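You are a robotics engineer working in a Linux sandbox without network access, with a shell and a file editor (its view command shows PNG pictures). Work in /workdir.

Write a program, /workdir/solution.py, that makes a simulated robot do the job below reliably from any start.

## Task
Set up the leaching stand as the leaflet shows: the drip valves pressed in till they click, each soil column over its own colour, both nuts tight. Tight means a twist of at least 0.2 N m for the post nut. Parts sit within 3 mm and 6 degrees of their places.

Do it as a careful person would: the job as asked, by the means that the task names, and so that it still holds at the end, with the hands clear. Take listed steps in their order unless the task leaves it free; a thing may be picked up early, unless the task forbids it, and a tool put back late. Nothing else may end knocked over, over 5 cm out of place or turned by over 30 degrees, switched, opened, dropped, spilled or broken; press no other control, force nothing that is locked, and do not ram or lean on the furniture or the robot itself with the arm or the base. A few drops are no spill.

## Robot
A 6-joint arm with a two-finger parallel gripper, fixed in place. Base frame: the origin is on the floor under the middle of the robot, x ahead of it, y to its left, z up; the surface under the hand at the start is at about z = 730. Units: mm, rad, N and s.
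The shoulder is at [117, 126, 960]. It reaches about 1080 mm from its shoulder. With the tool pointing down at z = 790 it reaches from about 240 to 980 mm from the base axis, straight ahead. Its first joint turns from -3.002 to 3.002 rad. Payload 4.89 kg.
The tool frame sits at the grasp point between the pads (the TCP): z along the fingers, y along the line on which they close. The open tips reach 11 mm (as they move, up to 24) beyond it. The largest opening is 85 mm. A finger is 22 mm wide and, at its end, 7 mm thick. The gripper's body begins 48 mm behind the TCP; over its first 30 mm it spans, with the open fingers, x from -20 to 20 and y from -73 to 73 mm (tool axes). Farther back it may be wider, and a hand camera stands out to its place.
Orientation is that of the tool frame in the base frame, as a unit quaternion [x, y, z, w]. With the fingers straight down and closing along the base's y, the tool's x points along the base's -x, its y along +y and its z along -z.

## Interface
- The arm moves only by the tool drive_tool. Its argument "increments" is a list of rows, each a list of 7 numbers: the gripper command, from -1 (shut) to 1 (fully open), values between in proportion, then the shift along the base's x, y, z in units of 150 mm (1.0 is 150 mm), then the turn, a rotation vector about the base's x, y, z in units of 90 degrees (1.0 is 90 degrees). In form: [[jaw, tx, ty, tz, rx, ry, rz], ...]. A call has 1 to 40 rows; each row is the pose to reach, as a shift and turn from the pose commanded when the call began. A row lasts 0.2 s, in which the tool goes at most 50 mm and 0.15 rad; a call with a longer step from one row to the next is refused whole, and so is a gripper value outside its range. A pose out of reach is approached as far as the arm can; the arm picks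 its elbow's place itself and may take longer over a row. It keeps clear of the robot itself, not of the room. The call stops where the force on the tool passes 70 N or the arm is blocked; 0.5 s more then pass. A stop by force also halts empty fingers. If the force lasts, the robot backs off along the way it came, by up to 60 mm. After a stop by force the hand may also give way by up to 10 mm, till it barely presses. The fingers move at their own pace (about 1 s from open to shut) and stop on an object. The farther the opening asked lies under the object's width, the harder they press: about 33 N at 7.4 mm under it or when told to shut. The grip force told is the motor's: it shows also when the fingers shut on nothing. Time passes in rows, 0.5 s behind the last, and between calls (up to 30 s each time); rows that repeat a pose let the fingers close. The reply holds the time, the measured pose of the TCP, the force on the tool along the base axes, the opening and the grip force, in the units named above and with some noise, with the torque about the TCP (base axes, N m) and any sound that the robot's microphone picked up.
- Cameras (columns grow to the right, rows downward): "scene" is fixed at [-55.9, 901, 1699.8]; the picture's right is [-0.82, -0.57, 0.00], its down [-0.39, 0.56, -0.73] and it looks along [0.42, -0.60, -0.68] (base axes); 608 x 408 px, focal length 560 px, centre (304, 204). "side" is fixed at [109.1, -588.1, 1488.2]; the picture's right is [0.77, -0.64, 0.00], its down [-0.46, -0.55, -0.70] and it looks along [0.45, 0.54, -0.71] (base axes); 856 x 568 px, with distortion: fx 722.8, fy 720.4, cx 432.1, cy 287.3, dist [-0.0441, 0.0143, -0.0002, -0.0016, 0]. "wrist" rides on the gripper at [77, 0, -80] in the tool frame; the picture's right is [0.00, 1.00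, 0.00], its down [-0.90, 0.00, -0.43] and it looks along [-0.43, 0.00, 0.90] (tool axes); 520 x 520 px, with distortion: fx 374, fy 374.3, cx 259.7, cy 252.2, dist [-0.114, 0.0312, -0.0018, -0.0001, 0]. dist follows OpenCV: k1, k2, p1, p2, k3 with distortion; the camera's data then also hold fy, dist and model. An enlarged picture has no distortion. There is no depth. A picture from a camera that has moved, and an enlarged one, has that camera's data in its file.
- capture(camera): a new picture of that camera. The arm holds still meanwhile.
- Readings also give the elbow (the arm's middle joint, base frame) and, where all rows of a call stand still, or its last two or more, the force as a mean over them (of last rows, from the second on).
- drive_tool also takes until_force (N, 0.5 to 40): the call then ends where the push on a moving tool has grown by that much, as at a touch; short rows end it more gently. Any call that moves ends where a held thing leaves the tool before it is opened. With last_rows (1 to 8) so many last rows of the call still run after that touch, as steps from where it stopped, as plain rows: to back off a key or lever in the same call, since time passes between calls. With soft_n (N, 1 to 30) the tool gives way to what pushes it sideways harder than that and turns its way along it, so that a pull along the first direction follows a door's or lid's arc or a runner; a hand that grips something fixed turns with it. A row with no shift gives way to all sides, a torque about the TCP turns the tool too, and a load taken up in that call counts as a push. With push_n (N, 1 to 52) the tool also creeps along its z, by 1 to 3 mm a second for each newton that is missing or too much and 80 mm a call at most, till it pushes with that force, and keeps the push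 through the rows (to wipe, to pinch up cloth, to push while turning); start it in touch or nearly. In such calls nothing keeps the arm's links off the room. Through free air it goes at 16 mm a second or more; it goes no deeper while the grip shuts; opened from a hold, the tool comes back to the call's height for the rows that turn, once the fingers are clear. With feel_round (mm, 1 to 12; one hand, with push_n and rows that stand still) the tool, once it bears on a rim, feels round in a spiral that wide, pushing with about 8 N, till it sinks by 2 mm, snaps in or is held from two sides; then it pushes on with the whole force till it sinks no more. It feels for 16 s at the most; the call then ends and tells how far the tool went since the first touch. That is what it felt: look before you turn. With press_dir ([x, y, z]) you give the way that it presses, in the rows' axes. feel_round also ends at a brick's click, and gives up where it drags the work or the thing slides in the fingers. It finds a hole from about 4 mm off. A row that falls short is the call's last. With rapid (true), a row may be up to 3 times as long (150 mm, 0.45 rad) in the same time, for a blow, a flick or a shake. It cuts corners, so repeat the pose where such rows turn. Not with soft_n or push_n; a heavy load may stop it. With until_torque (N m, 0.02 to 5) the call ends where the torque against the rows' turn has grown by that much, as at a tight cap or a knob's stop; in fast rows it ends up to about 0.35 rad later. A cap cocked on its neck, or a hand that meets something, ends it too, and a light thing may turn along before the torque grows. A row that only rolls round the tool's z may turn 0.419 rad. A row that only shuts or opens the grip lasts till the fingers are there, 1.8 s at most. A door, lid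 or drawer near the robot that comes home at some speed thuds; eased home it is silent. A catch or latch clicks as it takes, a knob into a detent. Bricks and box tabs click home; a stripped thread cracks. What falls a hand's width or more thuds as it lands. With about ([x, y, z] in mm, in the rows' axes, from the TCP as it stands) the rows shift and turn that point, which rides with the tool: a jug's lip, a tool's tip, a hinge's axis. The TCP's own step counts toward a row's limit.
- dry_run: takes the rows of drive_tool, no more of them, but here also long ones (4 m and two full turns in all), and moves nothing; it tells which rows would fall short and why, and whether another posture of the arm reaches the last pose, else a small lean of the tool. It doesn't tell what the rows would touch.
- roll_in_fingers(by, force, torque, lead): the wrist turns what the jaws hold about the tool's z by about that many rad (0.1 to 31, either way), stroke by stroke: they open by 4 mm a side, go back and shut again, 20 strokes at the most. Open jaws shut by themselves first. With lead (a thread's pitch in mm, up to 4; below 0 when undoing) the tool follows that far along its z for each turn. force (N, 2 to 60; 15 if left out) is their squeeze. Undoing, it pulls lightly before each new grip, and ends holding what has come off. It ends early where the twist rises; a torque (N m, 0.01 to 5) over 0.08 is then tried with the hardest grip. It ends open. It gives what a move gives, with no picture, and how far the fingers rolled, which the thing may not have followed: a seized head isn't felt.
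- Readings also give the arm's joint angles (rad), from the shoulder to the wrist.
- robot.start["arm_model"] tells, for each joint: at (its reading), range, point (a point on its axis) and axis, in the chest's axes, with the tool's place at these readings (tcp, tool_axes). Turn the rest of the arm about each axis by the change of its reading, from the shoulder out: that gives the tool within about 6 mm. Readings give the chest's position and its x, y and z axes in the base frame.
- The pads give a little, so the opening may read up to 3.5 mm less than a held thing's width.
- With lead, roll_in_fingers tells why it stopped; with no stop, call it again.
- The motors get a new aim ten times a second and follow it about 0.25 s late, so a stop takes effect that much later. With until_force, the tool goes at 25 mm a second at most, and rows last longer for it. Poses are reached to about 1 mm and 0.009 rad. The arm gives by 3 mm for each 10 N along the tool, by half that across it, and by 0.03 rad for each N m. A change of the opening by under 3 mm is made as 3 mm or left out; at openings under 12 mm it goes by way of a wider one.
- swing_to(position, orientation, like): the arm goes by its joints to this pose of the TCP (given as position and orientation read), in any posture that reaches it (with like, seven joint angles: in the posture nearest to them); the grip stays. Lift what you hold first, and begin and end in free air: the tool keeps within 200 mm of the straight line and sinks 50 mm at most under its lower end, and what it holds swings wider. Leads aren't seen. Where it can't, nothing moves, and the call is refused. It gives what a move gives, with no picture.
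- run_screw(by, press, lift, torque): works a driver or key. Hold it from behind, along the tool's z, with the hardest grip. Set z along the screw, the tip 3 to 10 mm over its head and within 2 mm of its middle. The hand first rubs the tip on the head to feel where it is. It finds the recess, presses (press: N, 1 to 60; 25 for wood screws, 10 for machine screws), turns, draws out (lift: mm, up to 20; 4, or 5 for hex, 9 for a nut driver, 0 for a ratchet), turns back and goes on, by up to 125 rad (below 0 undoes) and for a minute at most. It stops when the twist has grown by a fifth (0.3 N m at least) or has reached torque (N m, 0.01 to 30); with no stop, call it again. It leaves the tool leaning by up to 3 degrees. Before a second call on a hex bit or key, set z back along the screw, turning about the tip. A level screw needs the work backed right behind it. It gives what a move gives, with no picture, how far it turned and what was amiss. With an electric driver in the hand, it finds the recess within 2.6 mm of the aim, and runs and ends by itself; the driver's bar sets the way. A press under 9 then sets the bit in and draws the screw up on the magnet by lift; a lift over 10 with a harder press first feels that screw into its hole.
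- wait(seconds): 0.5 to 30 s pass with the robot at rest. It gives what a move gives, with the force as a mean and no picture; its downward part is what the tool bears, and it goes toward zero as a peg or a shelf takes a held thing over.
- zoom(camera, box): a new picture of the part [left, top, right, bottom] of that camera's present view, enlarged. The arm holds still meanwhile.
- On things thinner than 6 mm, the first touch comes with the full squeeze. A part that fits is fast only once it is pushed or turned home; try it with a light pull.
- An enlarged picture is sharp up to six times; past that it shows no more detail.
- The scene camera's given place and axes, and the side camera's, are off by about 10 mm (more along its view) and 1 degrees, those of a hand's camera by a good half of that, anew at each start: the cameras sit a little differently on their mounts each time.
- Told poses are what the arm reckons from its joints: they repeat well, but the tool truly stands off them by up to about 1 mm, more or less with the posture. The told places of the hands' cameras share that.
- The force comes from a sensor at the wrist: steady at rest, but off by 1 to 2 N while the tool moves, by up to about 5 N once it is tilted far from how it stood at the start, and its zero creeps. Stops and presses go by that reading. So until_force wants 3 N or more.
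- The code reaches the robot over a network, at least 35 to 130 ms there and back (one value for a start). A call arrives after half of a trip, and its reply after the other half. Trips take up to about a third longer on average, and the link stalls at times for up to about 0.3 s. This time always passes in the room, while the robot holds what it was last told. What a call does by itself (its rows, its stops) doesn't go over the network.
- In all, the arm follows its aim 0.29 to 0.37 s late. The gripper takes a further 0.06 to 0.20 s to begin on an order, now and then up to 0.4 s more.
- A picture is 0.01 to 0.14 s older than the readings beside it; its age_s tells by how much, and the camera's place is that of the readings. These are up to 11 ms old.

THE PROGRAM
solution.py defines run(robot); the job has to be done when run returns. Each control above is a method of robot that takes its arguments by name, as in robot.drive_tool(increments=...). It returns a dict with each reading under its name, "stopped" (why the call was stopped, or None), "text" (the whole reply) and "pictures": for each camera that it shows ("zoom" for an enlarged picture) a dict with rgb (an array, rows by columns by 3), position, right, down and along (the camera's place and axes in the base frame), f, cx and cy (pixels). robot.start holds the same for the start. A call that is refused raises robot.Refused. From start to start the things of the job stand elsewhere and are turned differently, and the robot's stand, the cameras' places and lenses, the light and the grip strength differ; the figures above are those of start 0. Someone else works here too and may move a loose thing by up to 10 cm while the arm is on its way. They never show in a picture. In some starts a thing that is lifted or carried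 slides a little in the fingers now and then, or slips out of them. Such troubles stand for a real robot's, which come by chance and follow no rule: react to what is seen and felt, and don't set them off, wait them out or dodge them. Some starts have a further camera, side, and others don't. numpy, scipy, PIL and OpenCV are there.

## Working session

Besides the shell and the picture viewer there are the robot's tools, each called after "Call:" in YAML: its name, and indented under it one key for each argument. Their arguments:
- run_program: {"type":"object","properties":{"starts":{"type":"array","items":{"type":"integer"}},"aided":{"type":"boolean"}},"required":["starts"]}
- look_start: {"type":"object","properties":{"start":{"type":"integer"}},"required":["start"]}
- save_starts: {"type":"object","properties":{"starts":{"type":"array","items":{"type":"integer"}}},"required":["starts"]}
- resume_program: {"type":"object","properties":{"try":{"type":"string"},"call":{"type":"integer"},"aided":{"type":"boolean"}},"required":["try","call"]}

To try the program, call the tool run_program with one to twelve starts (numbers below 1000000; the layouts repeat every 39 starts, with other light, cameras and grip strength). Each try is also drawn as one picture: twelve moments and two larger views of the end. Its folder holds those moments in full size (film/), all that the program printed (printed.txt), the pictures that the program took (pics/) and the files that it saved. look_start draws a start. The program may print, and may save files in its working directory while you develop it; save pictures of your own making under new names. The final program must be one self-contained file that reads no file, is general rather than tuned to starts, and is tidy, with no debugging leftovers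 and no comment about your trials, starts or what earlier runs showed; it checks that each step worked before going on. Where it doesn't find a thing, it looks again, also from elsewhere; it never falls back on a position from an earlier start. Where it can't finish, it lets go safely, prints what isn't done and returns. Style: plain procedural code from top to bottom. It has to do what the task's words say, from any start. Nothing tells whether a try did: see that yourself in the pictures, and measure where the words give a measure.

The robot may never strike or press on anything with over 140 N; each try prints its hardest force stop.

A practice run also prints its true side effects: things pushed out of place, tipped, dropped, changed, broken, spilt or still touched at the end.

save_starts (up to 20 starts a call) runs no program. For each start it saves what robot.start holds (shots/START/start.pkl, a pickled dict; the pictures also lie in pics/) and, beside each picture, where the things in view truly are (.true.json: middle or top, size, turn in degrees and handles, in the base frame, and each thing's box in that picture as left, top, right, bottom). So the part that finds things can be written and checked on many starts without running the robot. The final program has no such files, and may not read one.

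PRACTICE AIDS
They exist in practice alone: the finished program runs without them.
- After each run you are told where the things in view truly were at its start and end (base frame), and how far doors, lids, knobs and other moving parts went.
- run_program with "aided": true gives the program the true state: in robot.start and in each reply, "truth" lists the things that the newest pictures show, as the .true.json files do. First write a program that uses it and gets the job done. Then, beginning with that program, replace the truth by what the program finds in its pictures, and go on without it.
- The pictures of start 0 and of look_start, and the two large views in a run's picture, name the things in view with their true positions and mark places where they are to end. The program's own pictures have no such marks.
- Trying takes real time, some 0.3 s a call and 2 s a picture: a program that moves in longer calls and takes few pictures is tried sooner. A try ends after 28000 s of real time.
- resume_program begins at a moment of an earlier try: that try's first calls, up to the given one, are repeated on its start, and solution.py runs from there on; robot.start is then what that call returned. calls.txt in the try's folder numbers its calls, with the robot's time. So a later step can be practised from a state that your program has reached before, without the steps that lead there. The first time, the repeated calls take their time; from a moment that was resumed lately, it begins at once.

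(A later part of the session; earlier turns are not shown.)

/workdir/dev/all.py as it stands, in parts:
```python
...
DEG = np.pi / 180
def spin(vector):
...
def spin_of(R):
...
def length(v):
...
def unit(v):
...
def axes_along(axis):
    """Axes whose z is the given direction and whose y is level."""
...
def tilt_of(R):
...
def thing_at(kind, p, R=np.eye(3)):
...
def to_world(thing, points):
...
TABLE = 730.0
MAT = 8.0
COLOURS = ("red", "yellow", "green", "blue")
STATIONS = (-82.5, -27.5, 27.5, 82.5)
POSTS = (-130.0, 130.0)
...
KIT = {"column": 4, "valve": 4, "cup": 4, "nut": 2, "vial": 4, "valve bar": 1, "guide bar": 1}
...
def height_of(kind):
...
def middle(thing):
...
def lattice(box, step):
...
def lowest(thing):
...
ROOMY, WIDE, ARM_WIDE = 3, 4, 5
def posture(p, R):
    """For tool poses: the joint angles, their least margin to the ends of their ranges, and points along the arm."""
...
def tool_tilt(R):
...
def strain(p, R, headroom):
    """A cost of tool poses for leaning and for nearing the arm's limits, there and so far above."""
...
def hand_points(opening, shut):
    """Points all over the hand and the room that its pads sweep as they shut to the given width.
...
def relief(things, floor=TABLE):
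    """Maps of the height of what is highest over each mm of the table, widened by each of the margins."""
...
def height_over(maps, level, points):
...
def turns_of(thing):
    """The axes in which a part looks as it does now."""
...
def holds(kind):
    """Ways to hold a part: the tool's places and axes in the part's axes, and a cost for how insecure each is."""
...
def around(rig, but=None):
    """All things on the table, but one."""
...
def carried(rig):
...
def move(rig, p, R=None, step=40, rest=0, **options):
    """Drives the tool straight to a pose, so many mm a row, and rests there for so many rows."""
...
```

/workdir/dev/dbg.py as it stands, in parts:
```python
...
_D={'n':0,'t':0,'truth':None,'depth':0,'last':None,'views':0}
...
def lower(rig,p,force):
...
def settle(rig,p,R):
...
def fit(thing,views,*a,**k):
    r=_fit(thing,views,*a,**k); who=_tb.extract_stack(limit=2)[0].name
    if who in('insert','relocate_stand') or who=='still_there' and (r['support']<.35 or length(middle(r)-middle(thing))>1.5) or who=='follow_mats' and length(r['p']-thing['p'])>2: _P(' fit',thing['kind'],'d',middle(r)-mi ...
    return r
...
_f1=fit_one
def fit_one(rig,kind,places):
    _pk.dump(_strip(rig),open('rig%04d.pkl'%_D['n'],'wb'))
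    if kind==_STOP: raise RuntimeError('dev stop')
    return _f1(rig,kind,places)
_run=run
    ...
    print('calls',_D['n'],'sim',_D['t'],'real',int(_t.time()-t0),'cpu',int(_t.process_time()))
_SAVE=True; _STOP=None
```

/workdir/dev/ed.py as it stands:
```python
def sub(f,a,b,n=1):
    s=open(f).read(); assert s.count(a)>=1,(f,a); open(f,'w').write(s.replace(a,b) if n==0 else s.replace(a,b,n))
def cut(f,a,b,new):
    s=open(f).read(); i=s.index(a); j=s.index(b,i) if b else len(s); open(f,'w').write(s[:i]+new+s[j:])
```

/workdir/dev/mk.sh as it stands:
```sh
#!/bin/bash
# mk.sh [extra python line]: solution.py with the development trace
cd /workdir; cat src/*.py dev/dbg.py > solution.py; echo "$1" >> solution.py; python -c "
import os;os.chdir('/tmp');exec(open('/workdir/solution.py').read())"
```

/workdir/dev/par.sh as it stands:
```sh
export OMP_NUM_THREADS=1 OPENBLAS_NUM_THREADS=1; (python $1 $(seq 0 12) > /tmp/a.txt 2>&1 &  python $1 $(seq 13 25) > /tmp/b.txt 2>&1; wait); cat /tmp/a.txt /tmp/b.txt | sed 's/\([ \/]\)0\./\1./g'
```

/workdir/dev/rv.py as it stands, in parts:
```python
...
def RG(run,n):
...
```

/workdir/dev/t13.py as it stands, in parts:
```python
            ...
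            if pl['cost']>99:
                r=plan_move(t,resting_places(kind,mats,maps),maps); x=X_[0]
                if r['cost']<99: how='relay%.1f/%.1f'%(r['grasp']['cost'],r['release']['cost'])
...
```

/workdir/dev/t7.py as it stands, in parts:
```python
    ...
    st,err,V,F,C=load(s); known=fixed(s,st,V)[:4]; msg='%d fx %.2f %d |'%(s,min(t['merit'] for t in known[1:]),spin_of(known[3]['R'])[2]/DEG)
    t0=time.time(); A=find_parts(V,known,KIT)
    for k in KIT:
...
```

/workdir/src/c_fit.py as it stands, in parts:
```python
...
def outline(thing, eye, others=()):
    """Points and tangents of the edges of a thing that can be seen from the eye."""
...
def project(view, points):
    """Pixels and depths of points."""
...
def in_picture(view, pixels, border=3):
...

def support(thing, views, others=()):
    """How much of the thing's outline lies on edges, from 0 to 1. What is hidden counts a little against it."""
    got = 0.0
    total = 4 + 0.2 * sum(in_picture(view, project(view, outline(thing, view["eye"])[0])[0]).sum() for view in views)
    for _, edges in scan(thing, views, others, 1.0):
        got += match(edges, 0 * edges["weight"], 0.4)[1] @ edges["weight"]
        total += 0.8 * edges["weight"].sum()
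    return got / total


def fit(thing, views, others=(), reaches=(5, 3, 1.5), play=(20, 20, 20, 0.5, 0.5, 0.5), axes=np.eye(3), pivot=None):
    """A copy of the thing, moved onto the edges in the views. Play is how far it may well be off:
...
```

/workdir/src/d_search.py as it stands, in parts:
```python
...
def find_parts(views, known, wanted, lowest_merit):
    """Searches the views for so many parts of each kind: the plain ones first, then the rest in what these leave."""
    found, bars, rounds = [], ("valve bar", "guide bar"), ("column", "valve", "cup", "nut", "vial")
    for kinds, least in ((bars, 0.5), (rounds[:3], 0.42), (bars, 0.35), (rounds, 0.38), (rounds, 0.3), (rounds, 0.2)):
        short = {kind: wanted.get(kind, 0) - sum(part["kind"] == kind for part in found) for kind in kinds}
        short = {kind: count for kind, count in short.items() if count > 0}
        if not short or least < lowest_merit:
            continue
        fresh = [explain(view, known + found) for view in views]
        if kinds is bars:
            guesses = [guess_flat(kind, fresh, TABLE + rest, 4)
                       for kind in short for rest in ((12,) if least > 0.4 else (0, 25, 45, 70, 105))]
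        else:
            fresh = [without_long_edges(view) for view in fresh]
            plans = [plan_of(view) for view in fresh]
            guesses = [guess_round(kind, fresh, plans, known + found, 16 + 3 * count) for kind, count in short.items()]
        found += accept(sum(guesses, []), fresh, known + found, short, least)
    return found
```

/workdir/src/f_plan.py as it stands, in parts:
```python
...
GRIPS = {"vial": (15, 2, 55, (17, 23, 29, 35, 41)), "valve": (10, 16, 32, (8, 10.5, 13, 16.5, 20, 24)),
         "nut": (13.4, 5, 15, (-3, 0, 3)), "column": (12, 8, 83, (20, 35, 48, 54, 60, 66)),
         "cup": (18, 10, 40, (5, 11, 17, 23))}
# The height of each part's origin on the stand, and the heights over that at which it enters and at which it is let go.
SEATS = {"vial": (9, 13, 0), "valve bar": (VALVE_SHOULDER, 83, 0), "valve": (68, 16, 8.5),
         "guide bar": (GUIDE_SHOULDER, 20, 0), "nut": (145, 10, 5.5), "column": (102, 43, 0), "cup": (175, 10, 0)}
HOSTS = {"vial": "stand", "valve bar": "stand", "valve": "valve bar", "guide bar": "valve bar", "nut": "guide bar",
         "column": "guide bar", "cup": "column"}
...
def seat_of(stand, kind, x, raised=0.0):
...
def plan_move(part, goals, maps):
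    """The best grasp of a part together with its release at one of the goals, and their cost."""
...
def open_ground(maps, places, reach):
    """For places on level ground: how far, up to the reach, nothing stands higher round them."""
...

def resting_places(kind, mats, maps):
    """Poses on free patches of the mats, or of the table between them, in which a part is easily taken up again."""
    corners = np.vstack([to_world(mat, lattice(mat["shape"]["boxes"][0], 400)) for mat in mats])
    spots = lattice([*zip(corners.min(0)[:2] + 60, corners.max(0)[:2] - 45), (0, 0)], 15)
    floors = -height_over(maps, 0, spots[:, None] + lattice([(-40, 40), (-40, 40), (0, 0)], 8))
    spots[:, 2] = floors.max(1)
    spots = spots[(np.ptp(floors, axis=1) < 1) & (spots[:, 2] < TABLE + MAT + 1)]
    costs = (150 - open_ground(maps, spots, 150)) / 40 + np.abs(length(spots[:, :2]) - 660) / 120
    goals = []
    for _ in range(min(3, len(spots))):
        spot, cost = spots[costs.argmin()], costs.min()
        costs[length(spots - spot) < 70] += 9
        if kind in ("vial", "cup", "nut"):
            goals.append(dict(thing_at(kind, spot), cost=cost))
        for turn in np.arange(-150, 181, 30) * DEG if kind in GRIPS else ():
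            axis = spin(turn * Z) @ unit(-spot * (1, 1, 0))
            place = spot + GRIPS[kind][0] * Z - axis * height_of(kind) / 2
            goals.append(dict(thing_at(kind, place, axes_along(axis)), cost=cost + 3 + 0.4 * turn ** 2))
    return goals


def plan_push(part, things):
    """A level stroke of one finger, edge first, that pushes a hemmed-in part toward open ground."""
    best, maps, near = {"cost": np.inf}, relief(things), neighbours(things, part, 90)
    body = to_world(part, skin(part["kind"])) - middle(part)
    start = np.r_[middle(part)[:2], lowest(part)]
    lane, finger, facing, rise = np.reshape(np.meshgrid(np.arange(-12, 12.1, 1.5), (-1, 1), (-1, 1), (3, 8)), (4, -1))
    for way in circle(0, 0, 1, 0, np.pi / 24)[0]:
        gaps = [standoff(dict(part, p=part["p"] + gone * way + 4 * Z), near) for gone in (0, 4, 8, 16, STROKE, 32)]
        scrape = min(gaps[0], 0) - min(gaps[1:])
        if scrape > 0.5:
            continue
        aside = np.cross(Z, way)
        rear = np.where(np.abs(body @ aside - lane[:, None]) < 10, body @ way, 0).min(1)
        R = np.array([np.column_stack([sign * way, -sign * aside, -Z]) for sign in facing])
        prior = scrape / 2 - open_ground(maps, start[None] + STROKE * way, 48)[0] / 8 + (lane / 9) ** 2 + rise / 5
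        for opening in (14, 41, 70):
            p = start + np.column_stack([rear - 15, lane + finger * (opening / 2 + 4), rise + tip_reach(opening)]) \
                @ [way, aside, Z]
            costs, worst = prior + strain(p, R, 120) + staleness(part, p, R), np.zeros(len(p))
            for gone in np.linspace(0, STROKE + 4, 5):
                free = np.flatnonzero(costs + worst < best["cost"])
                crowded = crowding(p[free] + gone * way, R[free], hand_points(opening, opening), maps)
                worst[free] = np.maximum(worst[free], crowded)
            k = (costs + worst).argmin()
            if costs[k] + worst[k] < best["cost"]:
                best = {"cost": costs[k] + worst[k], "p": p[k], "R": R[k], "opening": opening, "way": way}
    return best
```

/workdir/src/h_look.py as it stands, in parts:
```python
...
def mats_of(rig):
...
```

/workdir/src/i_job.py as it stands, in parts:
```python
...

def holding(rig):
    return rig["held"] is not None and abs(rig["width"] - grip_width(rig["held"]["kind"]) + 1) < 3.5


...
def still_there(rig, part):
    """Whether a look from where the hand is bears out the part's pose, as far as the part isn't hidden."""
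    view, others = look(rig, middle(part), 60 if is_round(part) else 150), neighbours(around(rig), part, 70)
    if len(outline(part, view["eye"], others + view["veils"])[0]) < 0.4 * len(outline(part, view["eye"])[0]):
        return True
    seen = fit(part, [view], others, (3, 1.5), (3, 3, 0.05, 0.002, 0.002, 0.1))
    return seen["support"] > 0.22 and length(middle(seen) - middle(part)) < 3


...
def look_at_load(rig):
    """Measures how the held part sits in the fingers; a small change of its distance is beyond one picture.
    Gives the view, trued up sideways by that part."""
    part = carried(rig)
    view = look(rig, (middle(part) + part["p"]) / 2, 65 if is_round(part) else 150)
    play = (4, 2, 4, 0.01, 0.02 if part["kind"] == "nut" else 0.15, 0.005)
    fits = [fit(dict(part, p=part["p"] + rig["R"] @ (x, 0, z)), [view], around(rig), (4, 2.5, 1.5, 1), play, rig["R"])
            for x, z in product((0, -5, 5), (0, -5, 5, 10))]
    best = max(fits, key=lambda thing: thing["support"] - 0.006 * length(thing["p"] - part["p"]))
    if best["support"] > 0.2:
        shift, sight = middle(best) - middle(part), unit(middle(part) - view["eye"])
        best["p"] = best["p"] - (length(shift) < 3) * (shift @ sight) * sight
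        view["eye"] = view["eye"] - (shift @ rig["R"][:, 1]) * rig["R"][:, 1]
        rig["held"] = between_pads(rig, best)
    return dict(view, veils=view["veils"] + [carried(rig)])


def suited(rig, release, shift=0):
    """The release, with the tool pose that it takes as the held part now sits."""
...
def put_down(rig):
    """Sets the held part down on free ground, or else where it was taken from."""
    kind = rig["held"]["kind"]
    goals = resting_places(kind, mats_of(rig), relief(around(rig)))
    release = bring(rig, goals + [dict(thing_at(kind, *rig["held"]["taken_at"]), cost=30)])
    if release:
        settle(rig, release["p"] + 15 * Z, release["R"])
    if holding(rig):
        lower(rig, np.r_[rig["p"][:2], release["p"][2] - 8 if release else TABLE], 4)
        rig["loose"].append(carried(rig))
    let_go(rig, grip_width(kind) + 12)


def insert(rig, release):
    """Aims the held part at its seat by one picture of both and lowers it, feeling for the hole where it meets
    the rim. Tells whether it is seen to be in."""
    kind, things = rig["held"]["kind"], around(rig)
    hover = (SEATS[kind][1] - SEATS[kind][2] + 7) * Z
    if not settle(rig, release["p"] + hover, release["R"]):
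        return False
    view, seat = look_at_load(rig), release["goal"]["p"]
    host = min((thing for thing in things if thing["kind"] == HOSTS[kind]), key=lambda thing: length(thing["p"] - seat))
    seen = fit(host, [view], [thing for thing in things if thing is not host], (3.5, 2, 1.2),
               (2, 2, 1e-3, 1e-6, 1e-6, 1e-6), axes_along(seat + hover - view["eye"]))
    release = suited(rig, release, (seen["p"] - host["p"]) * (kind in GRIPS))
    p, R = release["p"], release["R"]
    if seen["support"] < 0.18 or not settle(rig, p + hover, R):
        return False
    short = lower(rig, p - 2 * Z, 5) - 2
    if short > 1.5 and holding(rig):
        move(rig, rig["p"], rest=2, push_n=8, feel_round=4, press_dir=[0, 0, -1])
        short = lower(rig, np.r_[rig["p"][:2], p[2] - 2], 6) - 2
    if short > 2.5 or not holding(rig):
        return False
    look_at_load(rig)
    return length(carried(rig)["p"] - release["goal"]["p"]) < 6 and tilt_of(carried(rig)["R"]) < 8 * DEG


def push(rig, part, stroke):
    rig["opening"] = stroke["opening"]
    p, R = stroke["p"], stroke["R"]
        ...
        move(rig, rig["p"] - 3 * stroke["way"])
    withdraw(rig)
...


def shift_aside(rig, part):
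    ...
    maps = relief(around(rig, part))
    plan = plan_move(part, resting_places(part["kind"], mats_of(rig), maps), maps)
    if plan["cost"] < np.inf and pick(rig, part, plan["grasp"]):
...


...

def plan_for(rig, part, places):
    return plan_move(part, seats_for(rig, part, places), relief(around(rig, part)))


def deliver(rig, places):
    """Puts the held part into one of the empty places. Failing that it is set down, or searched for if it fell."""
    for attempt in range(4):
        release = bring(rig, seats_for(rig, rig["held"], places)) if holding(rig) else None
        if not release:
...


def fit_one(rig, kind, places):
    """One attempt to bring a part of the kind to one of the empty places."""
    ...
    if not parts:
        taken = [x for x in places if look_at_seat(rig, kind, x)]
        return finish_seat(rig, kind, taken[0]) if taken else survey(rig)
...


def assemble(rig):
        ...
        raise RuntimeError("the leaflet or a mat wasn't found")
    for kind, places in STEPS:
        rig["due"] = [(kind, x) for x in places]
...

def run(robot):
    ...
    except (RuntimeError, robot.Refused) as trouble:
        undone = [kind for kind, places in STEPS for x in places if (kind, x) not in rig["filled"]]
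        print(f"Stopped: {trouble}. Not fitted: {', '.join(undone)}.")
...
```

```bash
cd /workdir/dev && cat > t20.py <<'E'
from rv import *
for run,n in (('018_start1',295),('018_start20',345),('018_start102',330)):
    rig=RG(run,n); part=[t for t in rig['loose'] if t['kind']=='vial'][0]; maps=relief(around(rig,part))
    print(run,'stand',rig['stand']['p'],spin_of(rig['stand']['R'])[2]/DEG,middle(part),part['R'][:,2], 'lowest',lowest(part))
    P,A,I=holds('vial'); sl=np.round(np.arctan2(-A[:,0,2],-A[:,2,2])/DEG)
    turns=turns_of(dict(part,R=axes_along(part['R'][:,2])))
    for h in np.flatnonzero(np.abs(sl)==60):
        p=part['p']+turns@P[h]; R=turns@A[h]; k=tool_tilt(R).argmin(); p,R=p[k:k+1],R[k:k+1]
        hand=hand_points(41,30); pts=hand[:,:3]@R[0].T+p[0]
        g=height_over(maps,hand[:,3].astype(int),pts)-hand[:,3]
        print(sl[h],P[h],'tilt',tool_tilt(R)/DEG,'strain',strain(p,R,120),'hand %.1f'%g.min(),hand[g.argmin()],'arm %.0f'%(height_over(maps,ARM_WIDE,posture(p,R)[2]).min()-64))
E
python t20.py | head -70
```

```text
018_start1 stand [562.86 -18.14 729.99] -135.7738787546703 [ 653.54 -107.11  744.85] [-0.99  0.16  0.  ] lowest 729.7969627266357
-60.0 [-16.06   0.    38.4 ] tilt [29.9] strain [1.04] hand 4.9 [-11.   -28.    23.74   0.  ] arm -26
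-60.0 [-13.86   0.    38.4 ] tilt [29.9] strain [1.04] hand 2.7 [-11.   -28.    23.74   0.  ] arm -28
-60.0 [-9.3  0.  38.4] tilt [29.9] strain [1.04] hand -1.9 [-11.   -28.    23.74   0.  ] arm -33
-60.0 [-16.06   0.    44.4 ] tilt [29.9] strain [1.02] hand 4.9 [-11.   -28.    23.74   0.  ] arm -26
-60.0 [-13.86   0.    44.4 ] tilt [29.9] strain [1.02] hand 2.7 [-11.   -28.    23.74   0.  ] arm -28
-60.0 [-9.3  0.  44.4] tilt [29.9] strain [1.02] hand -1.9 [-11.   -28.    23.74   0.  ] arm -33
-60.0 [-16.06   0.    50.4 ] tilt [29.9] strain [1.01] hand 4.9 [-11.   -28.    23.74   0.  ] arm -26
-60.0 [-13.86   0.    50.4 ] tilt [29.9] strain [1.01] hand 2.7 [-11.   -28.    23.74   0.  ] arm -28
-60.0 [-9.3  0.  50.4] tilt [29.9] strain [1.01] hand -1.9 [-11.   -28.    23.74   0.  ] arm -33
-60.0 [-16.06   0.    56.4 ] tilt [29.9] strain [0.99] hand 4.9 [-11.   -28.    23.74   0.  ] arm -26
-60.0 [-13.86   0.    56.4 ] tilt [29.9] strain [0.99] hand 2.7 [-11.   -28.    23.74   0.  ] arm -28
-60.0 [-9.3  0.  56.4] tilt [29.9] strain [0.99] hand -1.9 [-11.   -28.    23.74   0.  ] arm -33
-60.0 [-16.06   0.    62.4 ] tilt [29.9] strain [0.98] hand 4.9 [-11.   -28.    23.74   0.  ] arm -26
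-60.0 [-13.86   0.    62.4 ] tilt [29.9] strain [0.98] hand 2.7 [-11.   -28.    23.74   0.  ] arm -28
60.0 [16.06  0.   38.4 ] tilt [29.9] strain [0.44] hand 4.9 [ 11.   -28.    23.74   0.  ] arm -26
60.0 [13.86  0.   38.4 ] tilt [29.9] strain [0.44] hand 2.7 [ 11.   -28.    23.74   0.  ] arm -28
60.0 [ 9.3  0.  38.4] tilt [29.9] strain [0.44] hand -1.9 [ 11.   -28.    23.74   0.  ] arm -33
60.0 [16.06  0.   44.4 ] tilt [29.9] strain [0.44] hand 4.9 [ 11.   -28.    23.74   0.  ] arm -26
60.0 [13.86  0.   44.4 ] tilt [29.9] strain [0.44] hand 2.7 [ 11.   -28.    23.74   0.  ] arm -28
60.0 [ 9.3  0.  44.4] tilt [29.9] strain [0.44] hand -1.9 [ 11.   -28.    23.74   0.  ] arm -33
60.0 [16.06  0.   50.4 ] tilt [29.9] strain [0.44] hand 4.9 [ 11.   -28.    23.74   0.  ] arm -26
60.0 [13.86  0.   50.4 ] tilt [29.9] strain [0.44] hand 2.7 [ 11.   -28.    23.74   0.  ] arm -28
60.0 [ 9.3  0.  50.4] tilt [29.9] strain [0.44] hand -1.9 [ 11.   -28.    23.74   0.  ] arm -33
60.0 [16.06  0.   56.4 ] tilt [29.9] strain [0.44] hand 4.9 [ 11.   -28.    23.74   0.  ] arm -26
60.0 [13.86  0.   56.4 ] tilt [29.9] strain [0.44] hand 2.7 [ 11.   -28.    23.74   0.  ] arm -28
60.0 [ 9.3  0.  56.4] tilt [29.9] strain [0.44] hand -1.9 [ 11.   -28.    23.74   0.  ] arm -33
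60.0 [16.06  0.   62.4 ] tilt [29.9] strain [0.44] hand 4.9 [ 11.   -28.    23.74   0.  ] arm -26
60.0 [13.86  0.   62.4 ] tilt [29.9] strain [0.44] hand 2.7 [ 11.   -28.    23.74   0.  ] arm -28
018_start20 stand [533.69  85.63 730.  ] 46.521276934852104 [658.4   21.42 744.37] [-1.   -0.04  0.  ] lowest 729.2851453105675
-60.0 [-16.06   0.    38.4 ] tilt [29.81] strain [1.1] hand 4.4 [-11.   -28.    23.74   0.  ] arm -43
-60.0 [-13.86   0.    38.4 ] tilt [29.81] strain [1.1] hand 2.2 [-11.   -28.    23.74   0.  ] arm -46
-60.0 [-9.3  0.  38.4] tilt [29.81] strain [1.1] hand -2.4 [-11.   -28.    23.74   0.  ] arm -50
-60.0 [-16.06   0.    44.4 ] tilt [29.81] strain [1.09] hand 4.4 [-11.   -28.    23.74   0.  ] arm -43
-60.0 [-13.86   0.    44.4 ] tilt [29.81] strain [1.09] hand 2.2 [-11.   -28.    23.74   0.  ] arm -46
-60.0 [-9.3  0.  44.4] tilt [29.81] strain [1.09] hand -2.3 [-11.   -28.    23.74   0.  ] arm -50
-60.0 [-16.06   0.    50.4 ] tilt [29.81] strain [1.07] hand 4.4 [-11.   -28.    23.74   0.  ] arm -43
-60.0 [-13.86   0.    50.4 ] tilt [29.81] strain [1.07] hand 2.2 [-11.   -28.    23.74   0.  ] arm -46
-60.0 [-9.3  0.  50.4] tilt [29.81] strain [1.07] hand -2.3 [-11.   -28.    23.74   0.  ] arm -50
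-60.0 [-16.06   0.    56.4 ] tilt [29.81] strain [1.06] hand 4.5 [-11.   -28.    23.74   0.  ] arm -43
-60.0 [-13.86   0.    56.4 ] tilt [29.81] strain [1.06] hand 2.3 [-11.   -28.    23.74   0.  ] arm -45
-60.0 [-9.3  0.  56.4] tilt [29.81] strain [1.06] hand -2.3 [-11.   -28.    23.74   0.  ] arm -50
-60.0 [-16.06   0.    62.4 ] tilt [29.81] strain [1.04] hand 4.5 [-11.   -28.    23.74   0.  ] arm -43
-60.0 [-13.86   0.    62.4 ] tilt [29.81] strain [1.04] hand 2.3 [-11.   -28.    23.74   0.  ] arm -45
60.0 [16.06  0.   38.4 ] tilt [29.81] strain [0.44] hand 4.4 [ 11.   -28.    23.74   0.  ] arm -43
60.0 [13.86  0.   38.4 ] tilt [29.81] strain [0.44] hand 2.2 [ 11.   -28.    23.74   0.  ] arm -46
60.0 [ 9.3  0.  38.4] tilt [29.81] strain [0.44] hand -2.4 [ 11.   -28.    23.74   0.  ] arm -50
60.0 [16.06  0.   44.4 ] tilt [29.81] strain [0.44] hand 4.4 [ 11.   -28.    23.74   0.  ] arm -43
60.0 [13.86  0.   44.4 ] tilt [29.81] strain [0.44] hand 2.2 [ 11.   -28.    23.74   0.  ] arm -46
60.0 [ 9.3  0.  44.4] tilt [29.81] strain [0.44] hand -2.3 [ 11.   -28.    23.74   0.  ] arm -50
60.0 [16.06  0.   50.4 ] tilt [29.81] strain [0.44] hand 4.4 [ 11.   -28.    23.74   0.  ] arm -43
60.0 [13.86  0.   50.4 ] tilt [29.81] strain [0.44] hand 2.2 [ 11.   -28.    23.74   0.  ] arm -46
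60.0 [ 9.3  0.  50.4] tilt [29.81] strain [0.44] hand -2.3 [ 11.   -28.    23.74   0.  ] arm -50
60.0 [16.06  0.   56.4 ] tilt [29.81] strain [0.44] hand -3.1 [ 97.  14. -94.   3.] arm -43
60.0 [13.86  0.   56.4 ] tilt [29.81] strain [0.44] hand -5.3 [ 97.  14. -94.   3.] arm -45
60.0 [ 9.3  0.  56.4] tilt [29.81] strain [0.44] hand -9.9 [ 97.  14. -94.   3.] arm -50
60.0 [16.06  0.   62.4 ] tilt [29.81] strain [0.44] hand -3.1 [ 97.   0. -94.   3.] arm -43
60.0 [13.86  0.   62.4 ] tilt [29.81] strain [0.44] hand -5.3 [ 97.   0. -94.   3.] arm -45
018_start102 stand [516.87  42.64 729.99] -50.911252650432566 [622.59 184.62 744.62] [-0.96 -0.29  0.  ] lowest 729.5079576865253
-60.0 [-16.06   0.    38.4 ] tilt [29.76] strain [inf] hand 4.7 [-11.   -28.    23.74   0.  ] arm -43
-60.0 [-13.86   0.    38.4 ] tilt [29.76] strain [inf] hand 2.5 [-11.   -28.    23.74   0.  ] arm -46
-60.0 [-9.3  0.  38.4] tilt [29.76] strain [inf] hand -2.1 [-11.   -28.    23.74   0.  ] arm -50
-60.0 [-16.06   0.    44.4 ] tilt [29.76] strain [inf] hand 4.7 [-11.   -28.    23.74   0.  ] arm -43
-60.0 [-13.86   0.    44.4 ] tilt [29.76] strain [inf] hand 2.5 [-11.   -28.    23.74   0.  ] arm -46
-60.0 [-9.3  0.  44.4] tilt [29.76] strain [inf] hand -2.1 [-11.   -28.    23.74   0.  ] arm -50
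-60.0 [-16.06   0.    50.4 ] tilt [29.76] strain [1.19] hand 4.7 [-11.   -28.    23.74   0.  ] arm -26
-60.0 [-13.86   0.    50.4 ] tilt [29.76] strain [1.19] hand 2.5 [-11.   -28.    23.74   0.  ] arm -29
-60.0 [-9.3  0.  50.4] tilt [29.76] strain [1.19] hand -2.1 [-11.   -28.    23.74   0.  ] arm -33
-60.0 [-16.06   0.    56.4 ] tilt [29.76] strain [1.17] hand 4.7 [-11.   -28.    23.74   0.  ] arm -26
-60.0 [-13.86   0.    56.4 ] tilt [29.76] strain [1.17] hand 2.5 [-11.   -28.    23.74   0.  ] arm -29Exception ignored on flushing sys.stdout:
BrokenPipeError: [Errno 32] Broken pipe
```

```bash
cd /workdir && cat > /tmp/e.py <<'E'
exec(open('/workdir/dev/ed.py').read())
J='/workdir/src/i_job.py'; F='/workdir/src/f_plan.py'; C='/workdir/src/c_fit.py'; D='/workdir/src/d_search.py'; H='/workdir/src/h_look.py'
sub(C,'''def support(thing, views, others=()):''','''def in_sight(thing, view, others):
    """The share of the thing's outline in a picture that isn't hidden."""
    shown = [in_picture(view, project(view, outline(thing, view["eye"], veils)[0])[0]).sum()
             for veils in (list(others) + view["veils"], ())]
    return shown[0] / max(shown[1], 1)


def support(thing, views, others=()):''')
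sub(J,'''    if len(outline(part, view["eye"], others + view["veils"])[0]) < 0.4 * len(outline(part, view["eye"])[0]):
''','''    if in_sight(part, view, others) < 0.4:
''')
sub(J,'''    if best["support"] > 0.2:
        shift''','''    if best["support"] > 0.25 and in_sight(part, view, around(rig)) > 0.5 * in_sight(part, view, []):
        shift''')
cut(J,'def insert(rig, release):','def push(','''def seat_shift(rig, goal, view):
    """How far one view shows a seat to be off its reckoned place; None if what should bear it isn't there."""
    host = min((thing for thing in around(rig) if thing["kind"] == HOSTS[goal["kind"]]),
               key=lambda thing: length(thing["p"] - goal["p"]))
    others = [thing for thing in around(rig) if length(thing["p"] - host["p"]) > 0]
    if in_sight(host, view, others) < 0.15:
        return np.zeros(3)
    seen = fit(host, [view], others, (3.5, 2, 1.2), (2, 2, 1e-3, 1e-6, 1e-6, 1e-6), axes_along(rig["p"] - view["eye"]))
    return seen["p"] - host["p"] if seen["support"] > 0.18 else None


def insert(rig, release):
    """Aims the held part at its seat by one picture of both and lowers it, feeling for the hole where it meets
    the rim. Tells whether it is felt and seen to be in."""
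    kind = rig["held"]["kind"]
    hover = (SEATS[kind][1] - SEATS[kind][2] + 7) * Z
    if not settle(rig, release["p"] + hover, release["R"]):
        return False
    view = look_at_load(rig)
    shift = seat_shift(rig, release["goal"], view) if kind in HOSTS else 0
    if shift is None:
        return False
    release = suited(rig, release, shift)
    p, beyond = release["p"], 2 if kind in HOSTS else 5
    if not settle(rig, p + hover, release["R"]):
        return False
    short = lower(rig, p - beyond * Z, 5) - beyond
    if short > 2.5 and holding(rig):
        move(rig, rig["p"], rest=2, push_n=8, feel_round=4, press_dir=[0, 0, -1])
        short = lower(rig, np.r_[rig["p"][:2], p[2] - beyond], 6) - beyond
    if not -3.5 < short < 2.5 or not holding(rig):
        return False
    look_at_load(rig)
    return length(carried(rig)["p"] - release["goal"]["p"]) < 6 and tilt_of(carried(rig)["R"]) < 8 * DEG


''')
sub(J,'axes_along(rig["p"] - view["eye"]))','\n               axes_along(carried(rig)["p"] - view["eye"]))')
sub(J,'1e-6), \n','1e-6),\n')
cut(F,'HOSTS =','STROKE,','''HOSTS = {"vial": "stand", "valve": "valve bar", "nut": "guide bar", "column": "guide bar", "cup": "column"}
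''')
cut(F,'def resting_places','def plan_push','''def resting_places(kind, seats, mats, maps):
    """Poses on free patches of the mats, or of the table between them, each with the cost of going on to the seats."""
    corners = np.vstack([to_world(mat, lattice(mat["shape"]["boxes"][0], 400)) for mat in mats])
    spots = lattice([*zip(corners.min(0)[:2] + 60, corners.max(0)[:2] - 45), (0, 0)], 15)
    floors = -height_over(maps, 0, spots[:, None] + lattice([(-40, 40), (-40, 40), (0, 0)], 8))
    spots[:, 2] = floors.max(1)
    spots = spots[(np.ptp(floors, axis=1) < 1) & (spots[:, 2] < TABLE + MAT + 1)]
    costs = (120 - open_ground(maps, spots, 120)) / 40 + np.abs(length(spots[:, :2]) - 660) / 150
    goals = []
    for _ in range(min(4, len(spots))):
        spot, cost = spots[costs.argmin()], costs.min()
        costs[length(spots - spot) < 110] += 9
        if kind in ("vial", "cup", "nut"):
            goals.append(dict(thing_at(kind, spot), cost=cost))
        for turn in np.arange(0, 360, 45) * DEG if kind in GRIPS else ():
            axis = spin(turn * Z) @ unit(spot * (1, 1, 0))
            place = spot + GRIPS[kind][0] * Z - axis * height_of(kind) / 2
            goals.append(dict(thing_at(kind, place, axes_along(axis)), cost=cost + 2))
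    return [dict(goal, cost=goal["cost"] + min(plan_move(goal, seats, maps)["cost"], 20)) for goal in goals]


''')
sub(J,'''resting_places(kind, mats_of(rig), relief(around(rig)))''','''resting_places(kind, seats_for(rig, rig["held"]), mats_of(rig), relief(around(rig)))''')
sub(J,'''resting_places(part["kind"], mats_of(rig), maps)''','''resting_places(part["kind"], seats_for(rig, part), mats_of(rig), maps)''')
cut(J,'STEPS = ','def deliver','''def plan_for(rig, part):
    return plan_move(part, seats_for(rig, part), relief(around(rig, part)))


''')
sub(J,'''def holding(rig):''','''def empty_places(rig, kind):
    return [x for x in STEPS[kind] if (kind, x) not in rig["filled"]]


def seats_for(rig, part):
    """The poses in which the part may be let go on the stand."""
    kind = part["kind"]
    return [seat_of(rig["stand"], kind, x, SEATS[kind][2]) for x in empty_places(rig, kind)
            if kind != "column" or COLOURS[STATIONS.index(x)] == part.get("colour")]


def holding(rig):''')
sub(F,'''# The height of each part's origin''','''# The leaflet's steps in their order, each with its places along the stand.
STEPS = {"vial": STATIONS, "valve bar": (0.0,), "valve": STATIONS, "guide bar": (0.0,), "nut": POSTS,
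         "column": STATIONS, "cup": STATIONS}
# The height of each part's origin''')
sub(J,'def deliver(rig, places):','def deliver(rig):')
sub(J,'seats_for(rig, rig["held"], places)','seats_for(rig, rig["held"])')
sub(J,'def fit_one(rig, kind, places):','def fit_one(rig, kind):')
sub(J,'taken = [x for x in places if','taken = [x for x in empty_places(rig, kind) if')
sub(J,'plan_for(rig, part, places)','plan_for(rig, part)',0)
sub(J,'deliver(rig, places)','deliver(rig)')
cut(J,'    for kind, places in STEPS:','def run','''    for kind, places in STEPS.items():
        rig["due"] = [(kind, x) for x in places]
        for _ in range(10 + 5 * len(places)):
            if empty_places(rig, kind) and rig["surveys"] < 8:
                fit_one(rig, kind)
        if empty_places(rig, kind):
            raise RuntimeError(f"a {kind} couldn't be found or fitted")


''')
sub(J,'''[kind for kind, places in STEPS for x in places if (kind, x) not in rig["filled"]]''','''[kind for kind in STEPS for _ in empty_places(rig, kind)]''')
sub(D,'''16 + 3 * count) for kind''','''(16 if least > 0.35 else 40) + 3 * count)
                       for kind''')
G='/workdir/dev/dbg.py'
sub(G,'''def fit_one(rig,kind,places):
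''','''def fit_one(rig,kind):
    k=(kind,len(rig['filled'])); _D[k]=_D.get(k,0)+1
    if _D[k]>_PATIENCE: raise RuntimeError('dev patience')
''')
sub(G,'_f1(rig,kind,places)','_f1(rig,kind)')
sub(G,"_SAVE=True;","_SAVE=True; _PATIENCE=8;")
sub(G,"('insert','relocate_stand')","('seat_shift','relocate_stand')")
sub('/workdir/dev/t7.py','find_parts(V,known,KIT)','find_parts(V,known,KIT,0.2)')
sub('/workdir/dev/t13.py','resting_places(kind,mats,maps)','resting_places(kind,[seat_of(st,kind,x,SEATS[kind][2]) for x in X_],mats,maps)')
E
python /tmp/e.py && cp -r data data_bak && cd dev && time bash par.sh t13.py
```

```text
Still running in the background as job /tmp/bash_jobs.1000/a67dfefe9a36 (pid 5684).
```

```bash
cat /tmp/a.txt /tmp/b.txt | cut -c1-600
```

```text
0: [vial [743 344 743] relay0.6/6.2 13s] [valve [ 646 -277  747] push0.5(0.2) 15s] [valve [ 523 -213  747] relay1.3/5.4 18s] 54
1: [vial [731 256 744] relay0.6/5.7 13s] [valve [ 441 -206  746] relay0.6/5.4 21s] [valve [ 641 -292  746] pushinf(-1.0) 16s] 56
2: [valve [ 733 -193  747] relay1.5/5.7 10s] [cup [ 948 -103  746] relay0.6/5.0 12s] 29
3: [valve [ 734 -292  747] push-2.2(-2.2) 10s] [cup [ 777 -462  747] relay0.6/4.5 13s] 28
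4: [valve [ 527 -327  747] relay1.9/5.4 13s] [valve [ 635 -404  746] push-1.8(-3.3) 13s] 32
5: [valve [ 561 -181  747] relay0.8/5.4 21s] [valve [ 790 -141  740] push-1.4(-2.5) BLOCKER 18s] [valve [ 714 -253  747] push-1.6(-1.7) 11s] 57
6: [valve [ 497 -302  746] push-4.3(-5.9) BLOCKER 20s] [valve [ 528 -290  747] relay3.0/5.4 14s] [valve [ 682 -311  746] push-0.7(-1.3) 13s] [valve [ 757 -347  745] relay0.9/5.5 11s] [cup [ 788 -183  747] push0.2(-1.1) BLOCKER 13s] 81
7: [vial [735 380 744] relay0.6/4.7 14s] (valve 5.7/31 1.9/59) [valve [410 -53 747] push-4.0(-6.0) BLOCKER 15s] [valve [ 625 -181  747] push-3.2(-4.2) 12s] [cup [511   2 747] relay0.6/4.6 12s] 59
8: [vial [881 272 743] pushinf(-5.4) BLOCKER 18s] [vial [777 139 743] relay0.7/5.8 14s] (valve 5.3/32 1.9/59) [valve [ 812 -435  739] relay2.2/5.5 17s] [valve [ 533 -342  738] push-1.4(-1.4) 15s] [column [ 909 -297  740] relay2.6/5.7 16s] 89
9: [valve [ 848 -331  746] push-3.8(-3.8) 17s] [valve [ 680 -245  746] push1.2(-4.6) BLOCKER 13s] [valve [ 646 -188  746] relay1.3/5.5 10s] [column [843 -71 740] relay2.3/5.9 14s] 65
13: [valve [ 682 -392  746] push-0.9(-0.9) 17s] 26
14: [valve [ 699 -165  747] relay0.6/5.5 19s] [valve [ 622 -353  747] push-3.9(-3.9) 19s] [valve [ 648 -155  747] push-3.0(-3.1) 12s] 60
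15: [vial [802 259 743] relay0.6/4.7 20s] [valve [ 881 -316  738] relay3.0/5.4 17s] [valve [ 859 -166  740] relay4.4/5.5 12s] [valve [ 741 -157  747] relay0.6/5.4 10s] 69
16: [valve [ 641 -241  747] relay0.8/5.4 20s] [valve [ 483 -268  746] relay1.2/5.4 18s] [valve [ 667 -188  747] push-0.3(-1.9) 17s] [valve [ 715 -159  746] push1.4(-1.4) 11s] 75
17: [vial [314 -35 747] relay1.0/6.1 14s] [valve [ 560 -190  747] relay5.1/5.4 19s] [valve [ 608 -278  747] relay0.6/5.4 16s] [valve [ 656 -343  747] relay0.6/5.4 12s] [valve [ 671 -171  739] relay2.6/5.5 9s] [cup [ 793 -308  747] relay0.6/4.6 13s] 94
18: [vial [476 117 743] relay0.6/6.1 14s] [valve [ 779 -303  747] relay6.1/5.6 16s] [valve [ 825 -349  738] relay2.5/5.6 13s] [valve [ 716 -245  747] relay1.4/5.6 10s] 62
19: [vial [827 358 744] relay0.7/5.3 11s] [valve [747 -50 738] relay4.1/5.5 12s] [cup [ 844 -158  746] relay0.6/4.5 18s] 49
20: (valve 6.0/31 1.9/59) [valve [ 424 -281  746] relay0.6/5.4 17s] [valve [ 620 -213  747] relay0.8/5.4 13s] [nut [ 676 -198  745] push-0.9(-0.9) 13s] 49
21: [valve [ 885 -132  746] push0.1(0.1) 19s] [valve [ 936 -259  739] push-2.4(-5.0) BLOCKER 14s] [valve [886 -53 739] push-0.8(-1.5) 13s] 53
```

```bash
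cd /workdir && sleep 150; tail -n 3 /tmp/a.txt /tmp/b.txt | cut -c1-400; cd dev && (bash par.sh t7.py > /tmp/t7.txt 2>&1 &) ; cd /workdir && dev/mk.sh
```

```text
==> /tmp/a.txt <==
10: [valve [ 484 -254  747] push-2.1(-2.8) 20s] [valve [ 425 -196  747] relay1.2/5.4 16s] [valve [ 494 -405  746] relay0.6/5.4 11s] 54
11: [vial [621 303 743] relay0.7/5.5 13s] [valve [705 -57 747] relay0.9/5.8 9s] 32
12: [valve [ 683 -231  747] push-3.5(-5.0) 20s] [valve [ 600 -260  747] relay4.3/5.7 17s] [valve [ 631 -257  747] relay1.2/5.6 14s] [valve [890 -94 738] relay6.6/5.7 9s] 67

==> /tmp/b.txt <==
22: [valve [ 765 -340  746] pushinf(-1.7) 18s] [valve [ 521 -178  746] relay0.7/5.4 15s] [valve [ 712 -282  747] push-1.4(-2.5) 14s] 56
23: [valve [ 668 -113  746] relay1.4/5.4 15s] [valve [ 742 -254  746] push-1.6(-1.6) 11s] 35
24: [vial [390 203 744] relay0.7/5.3 13s] [valve [ 501 -246  747] push-2.1(-4.1) 17s] [valve [ 613 -217  747] relay1.1/5.5 12s] [valve [ 682 -228  746] push-0.4(-0.4) 10s] 58
```

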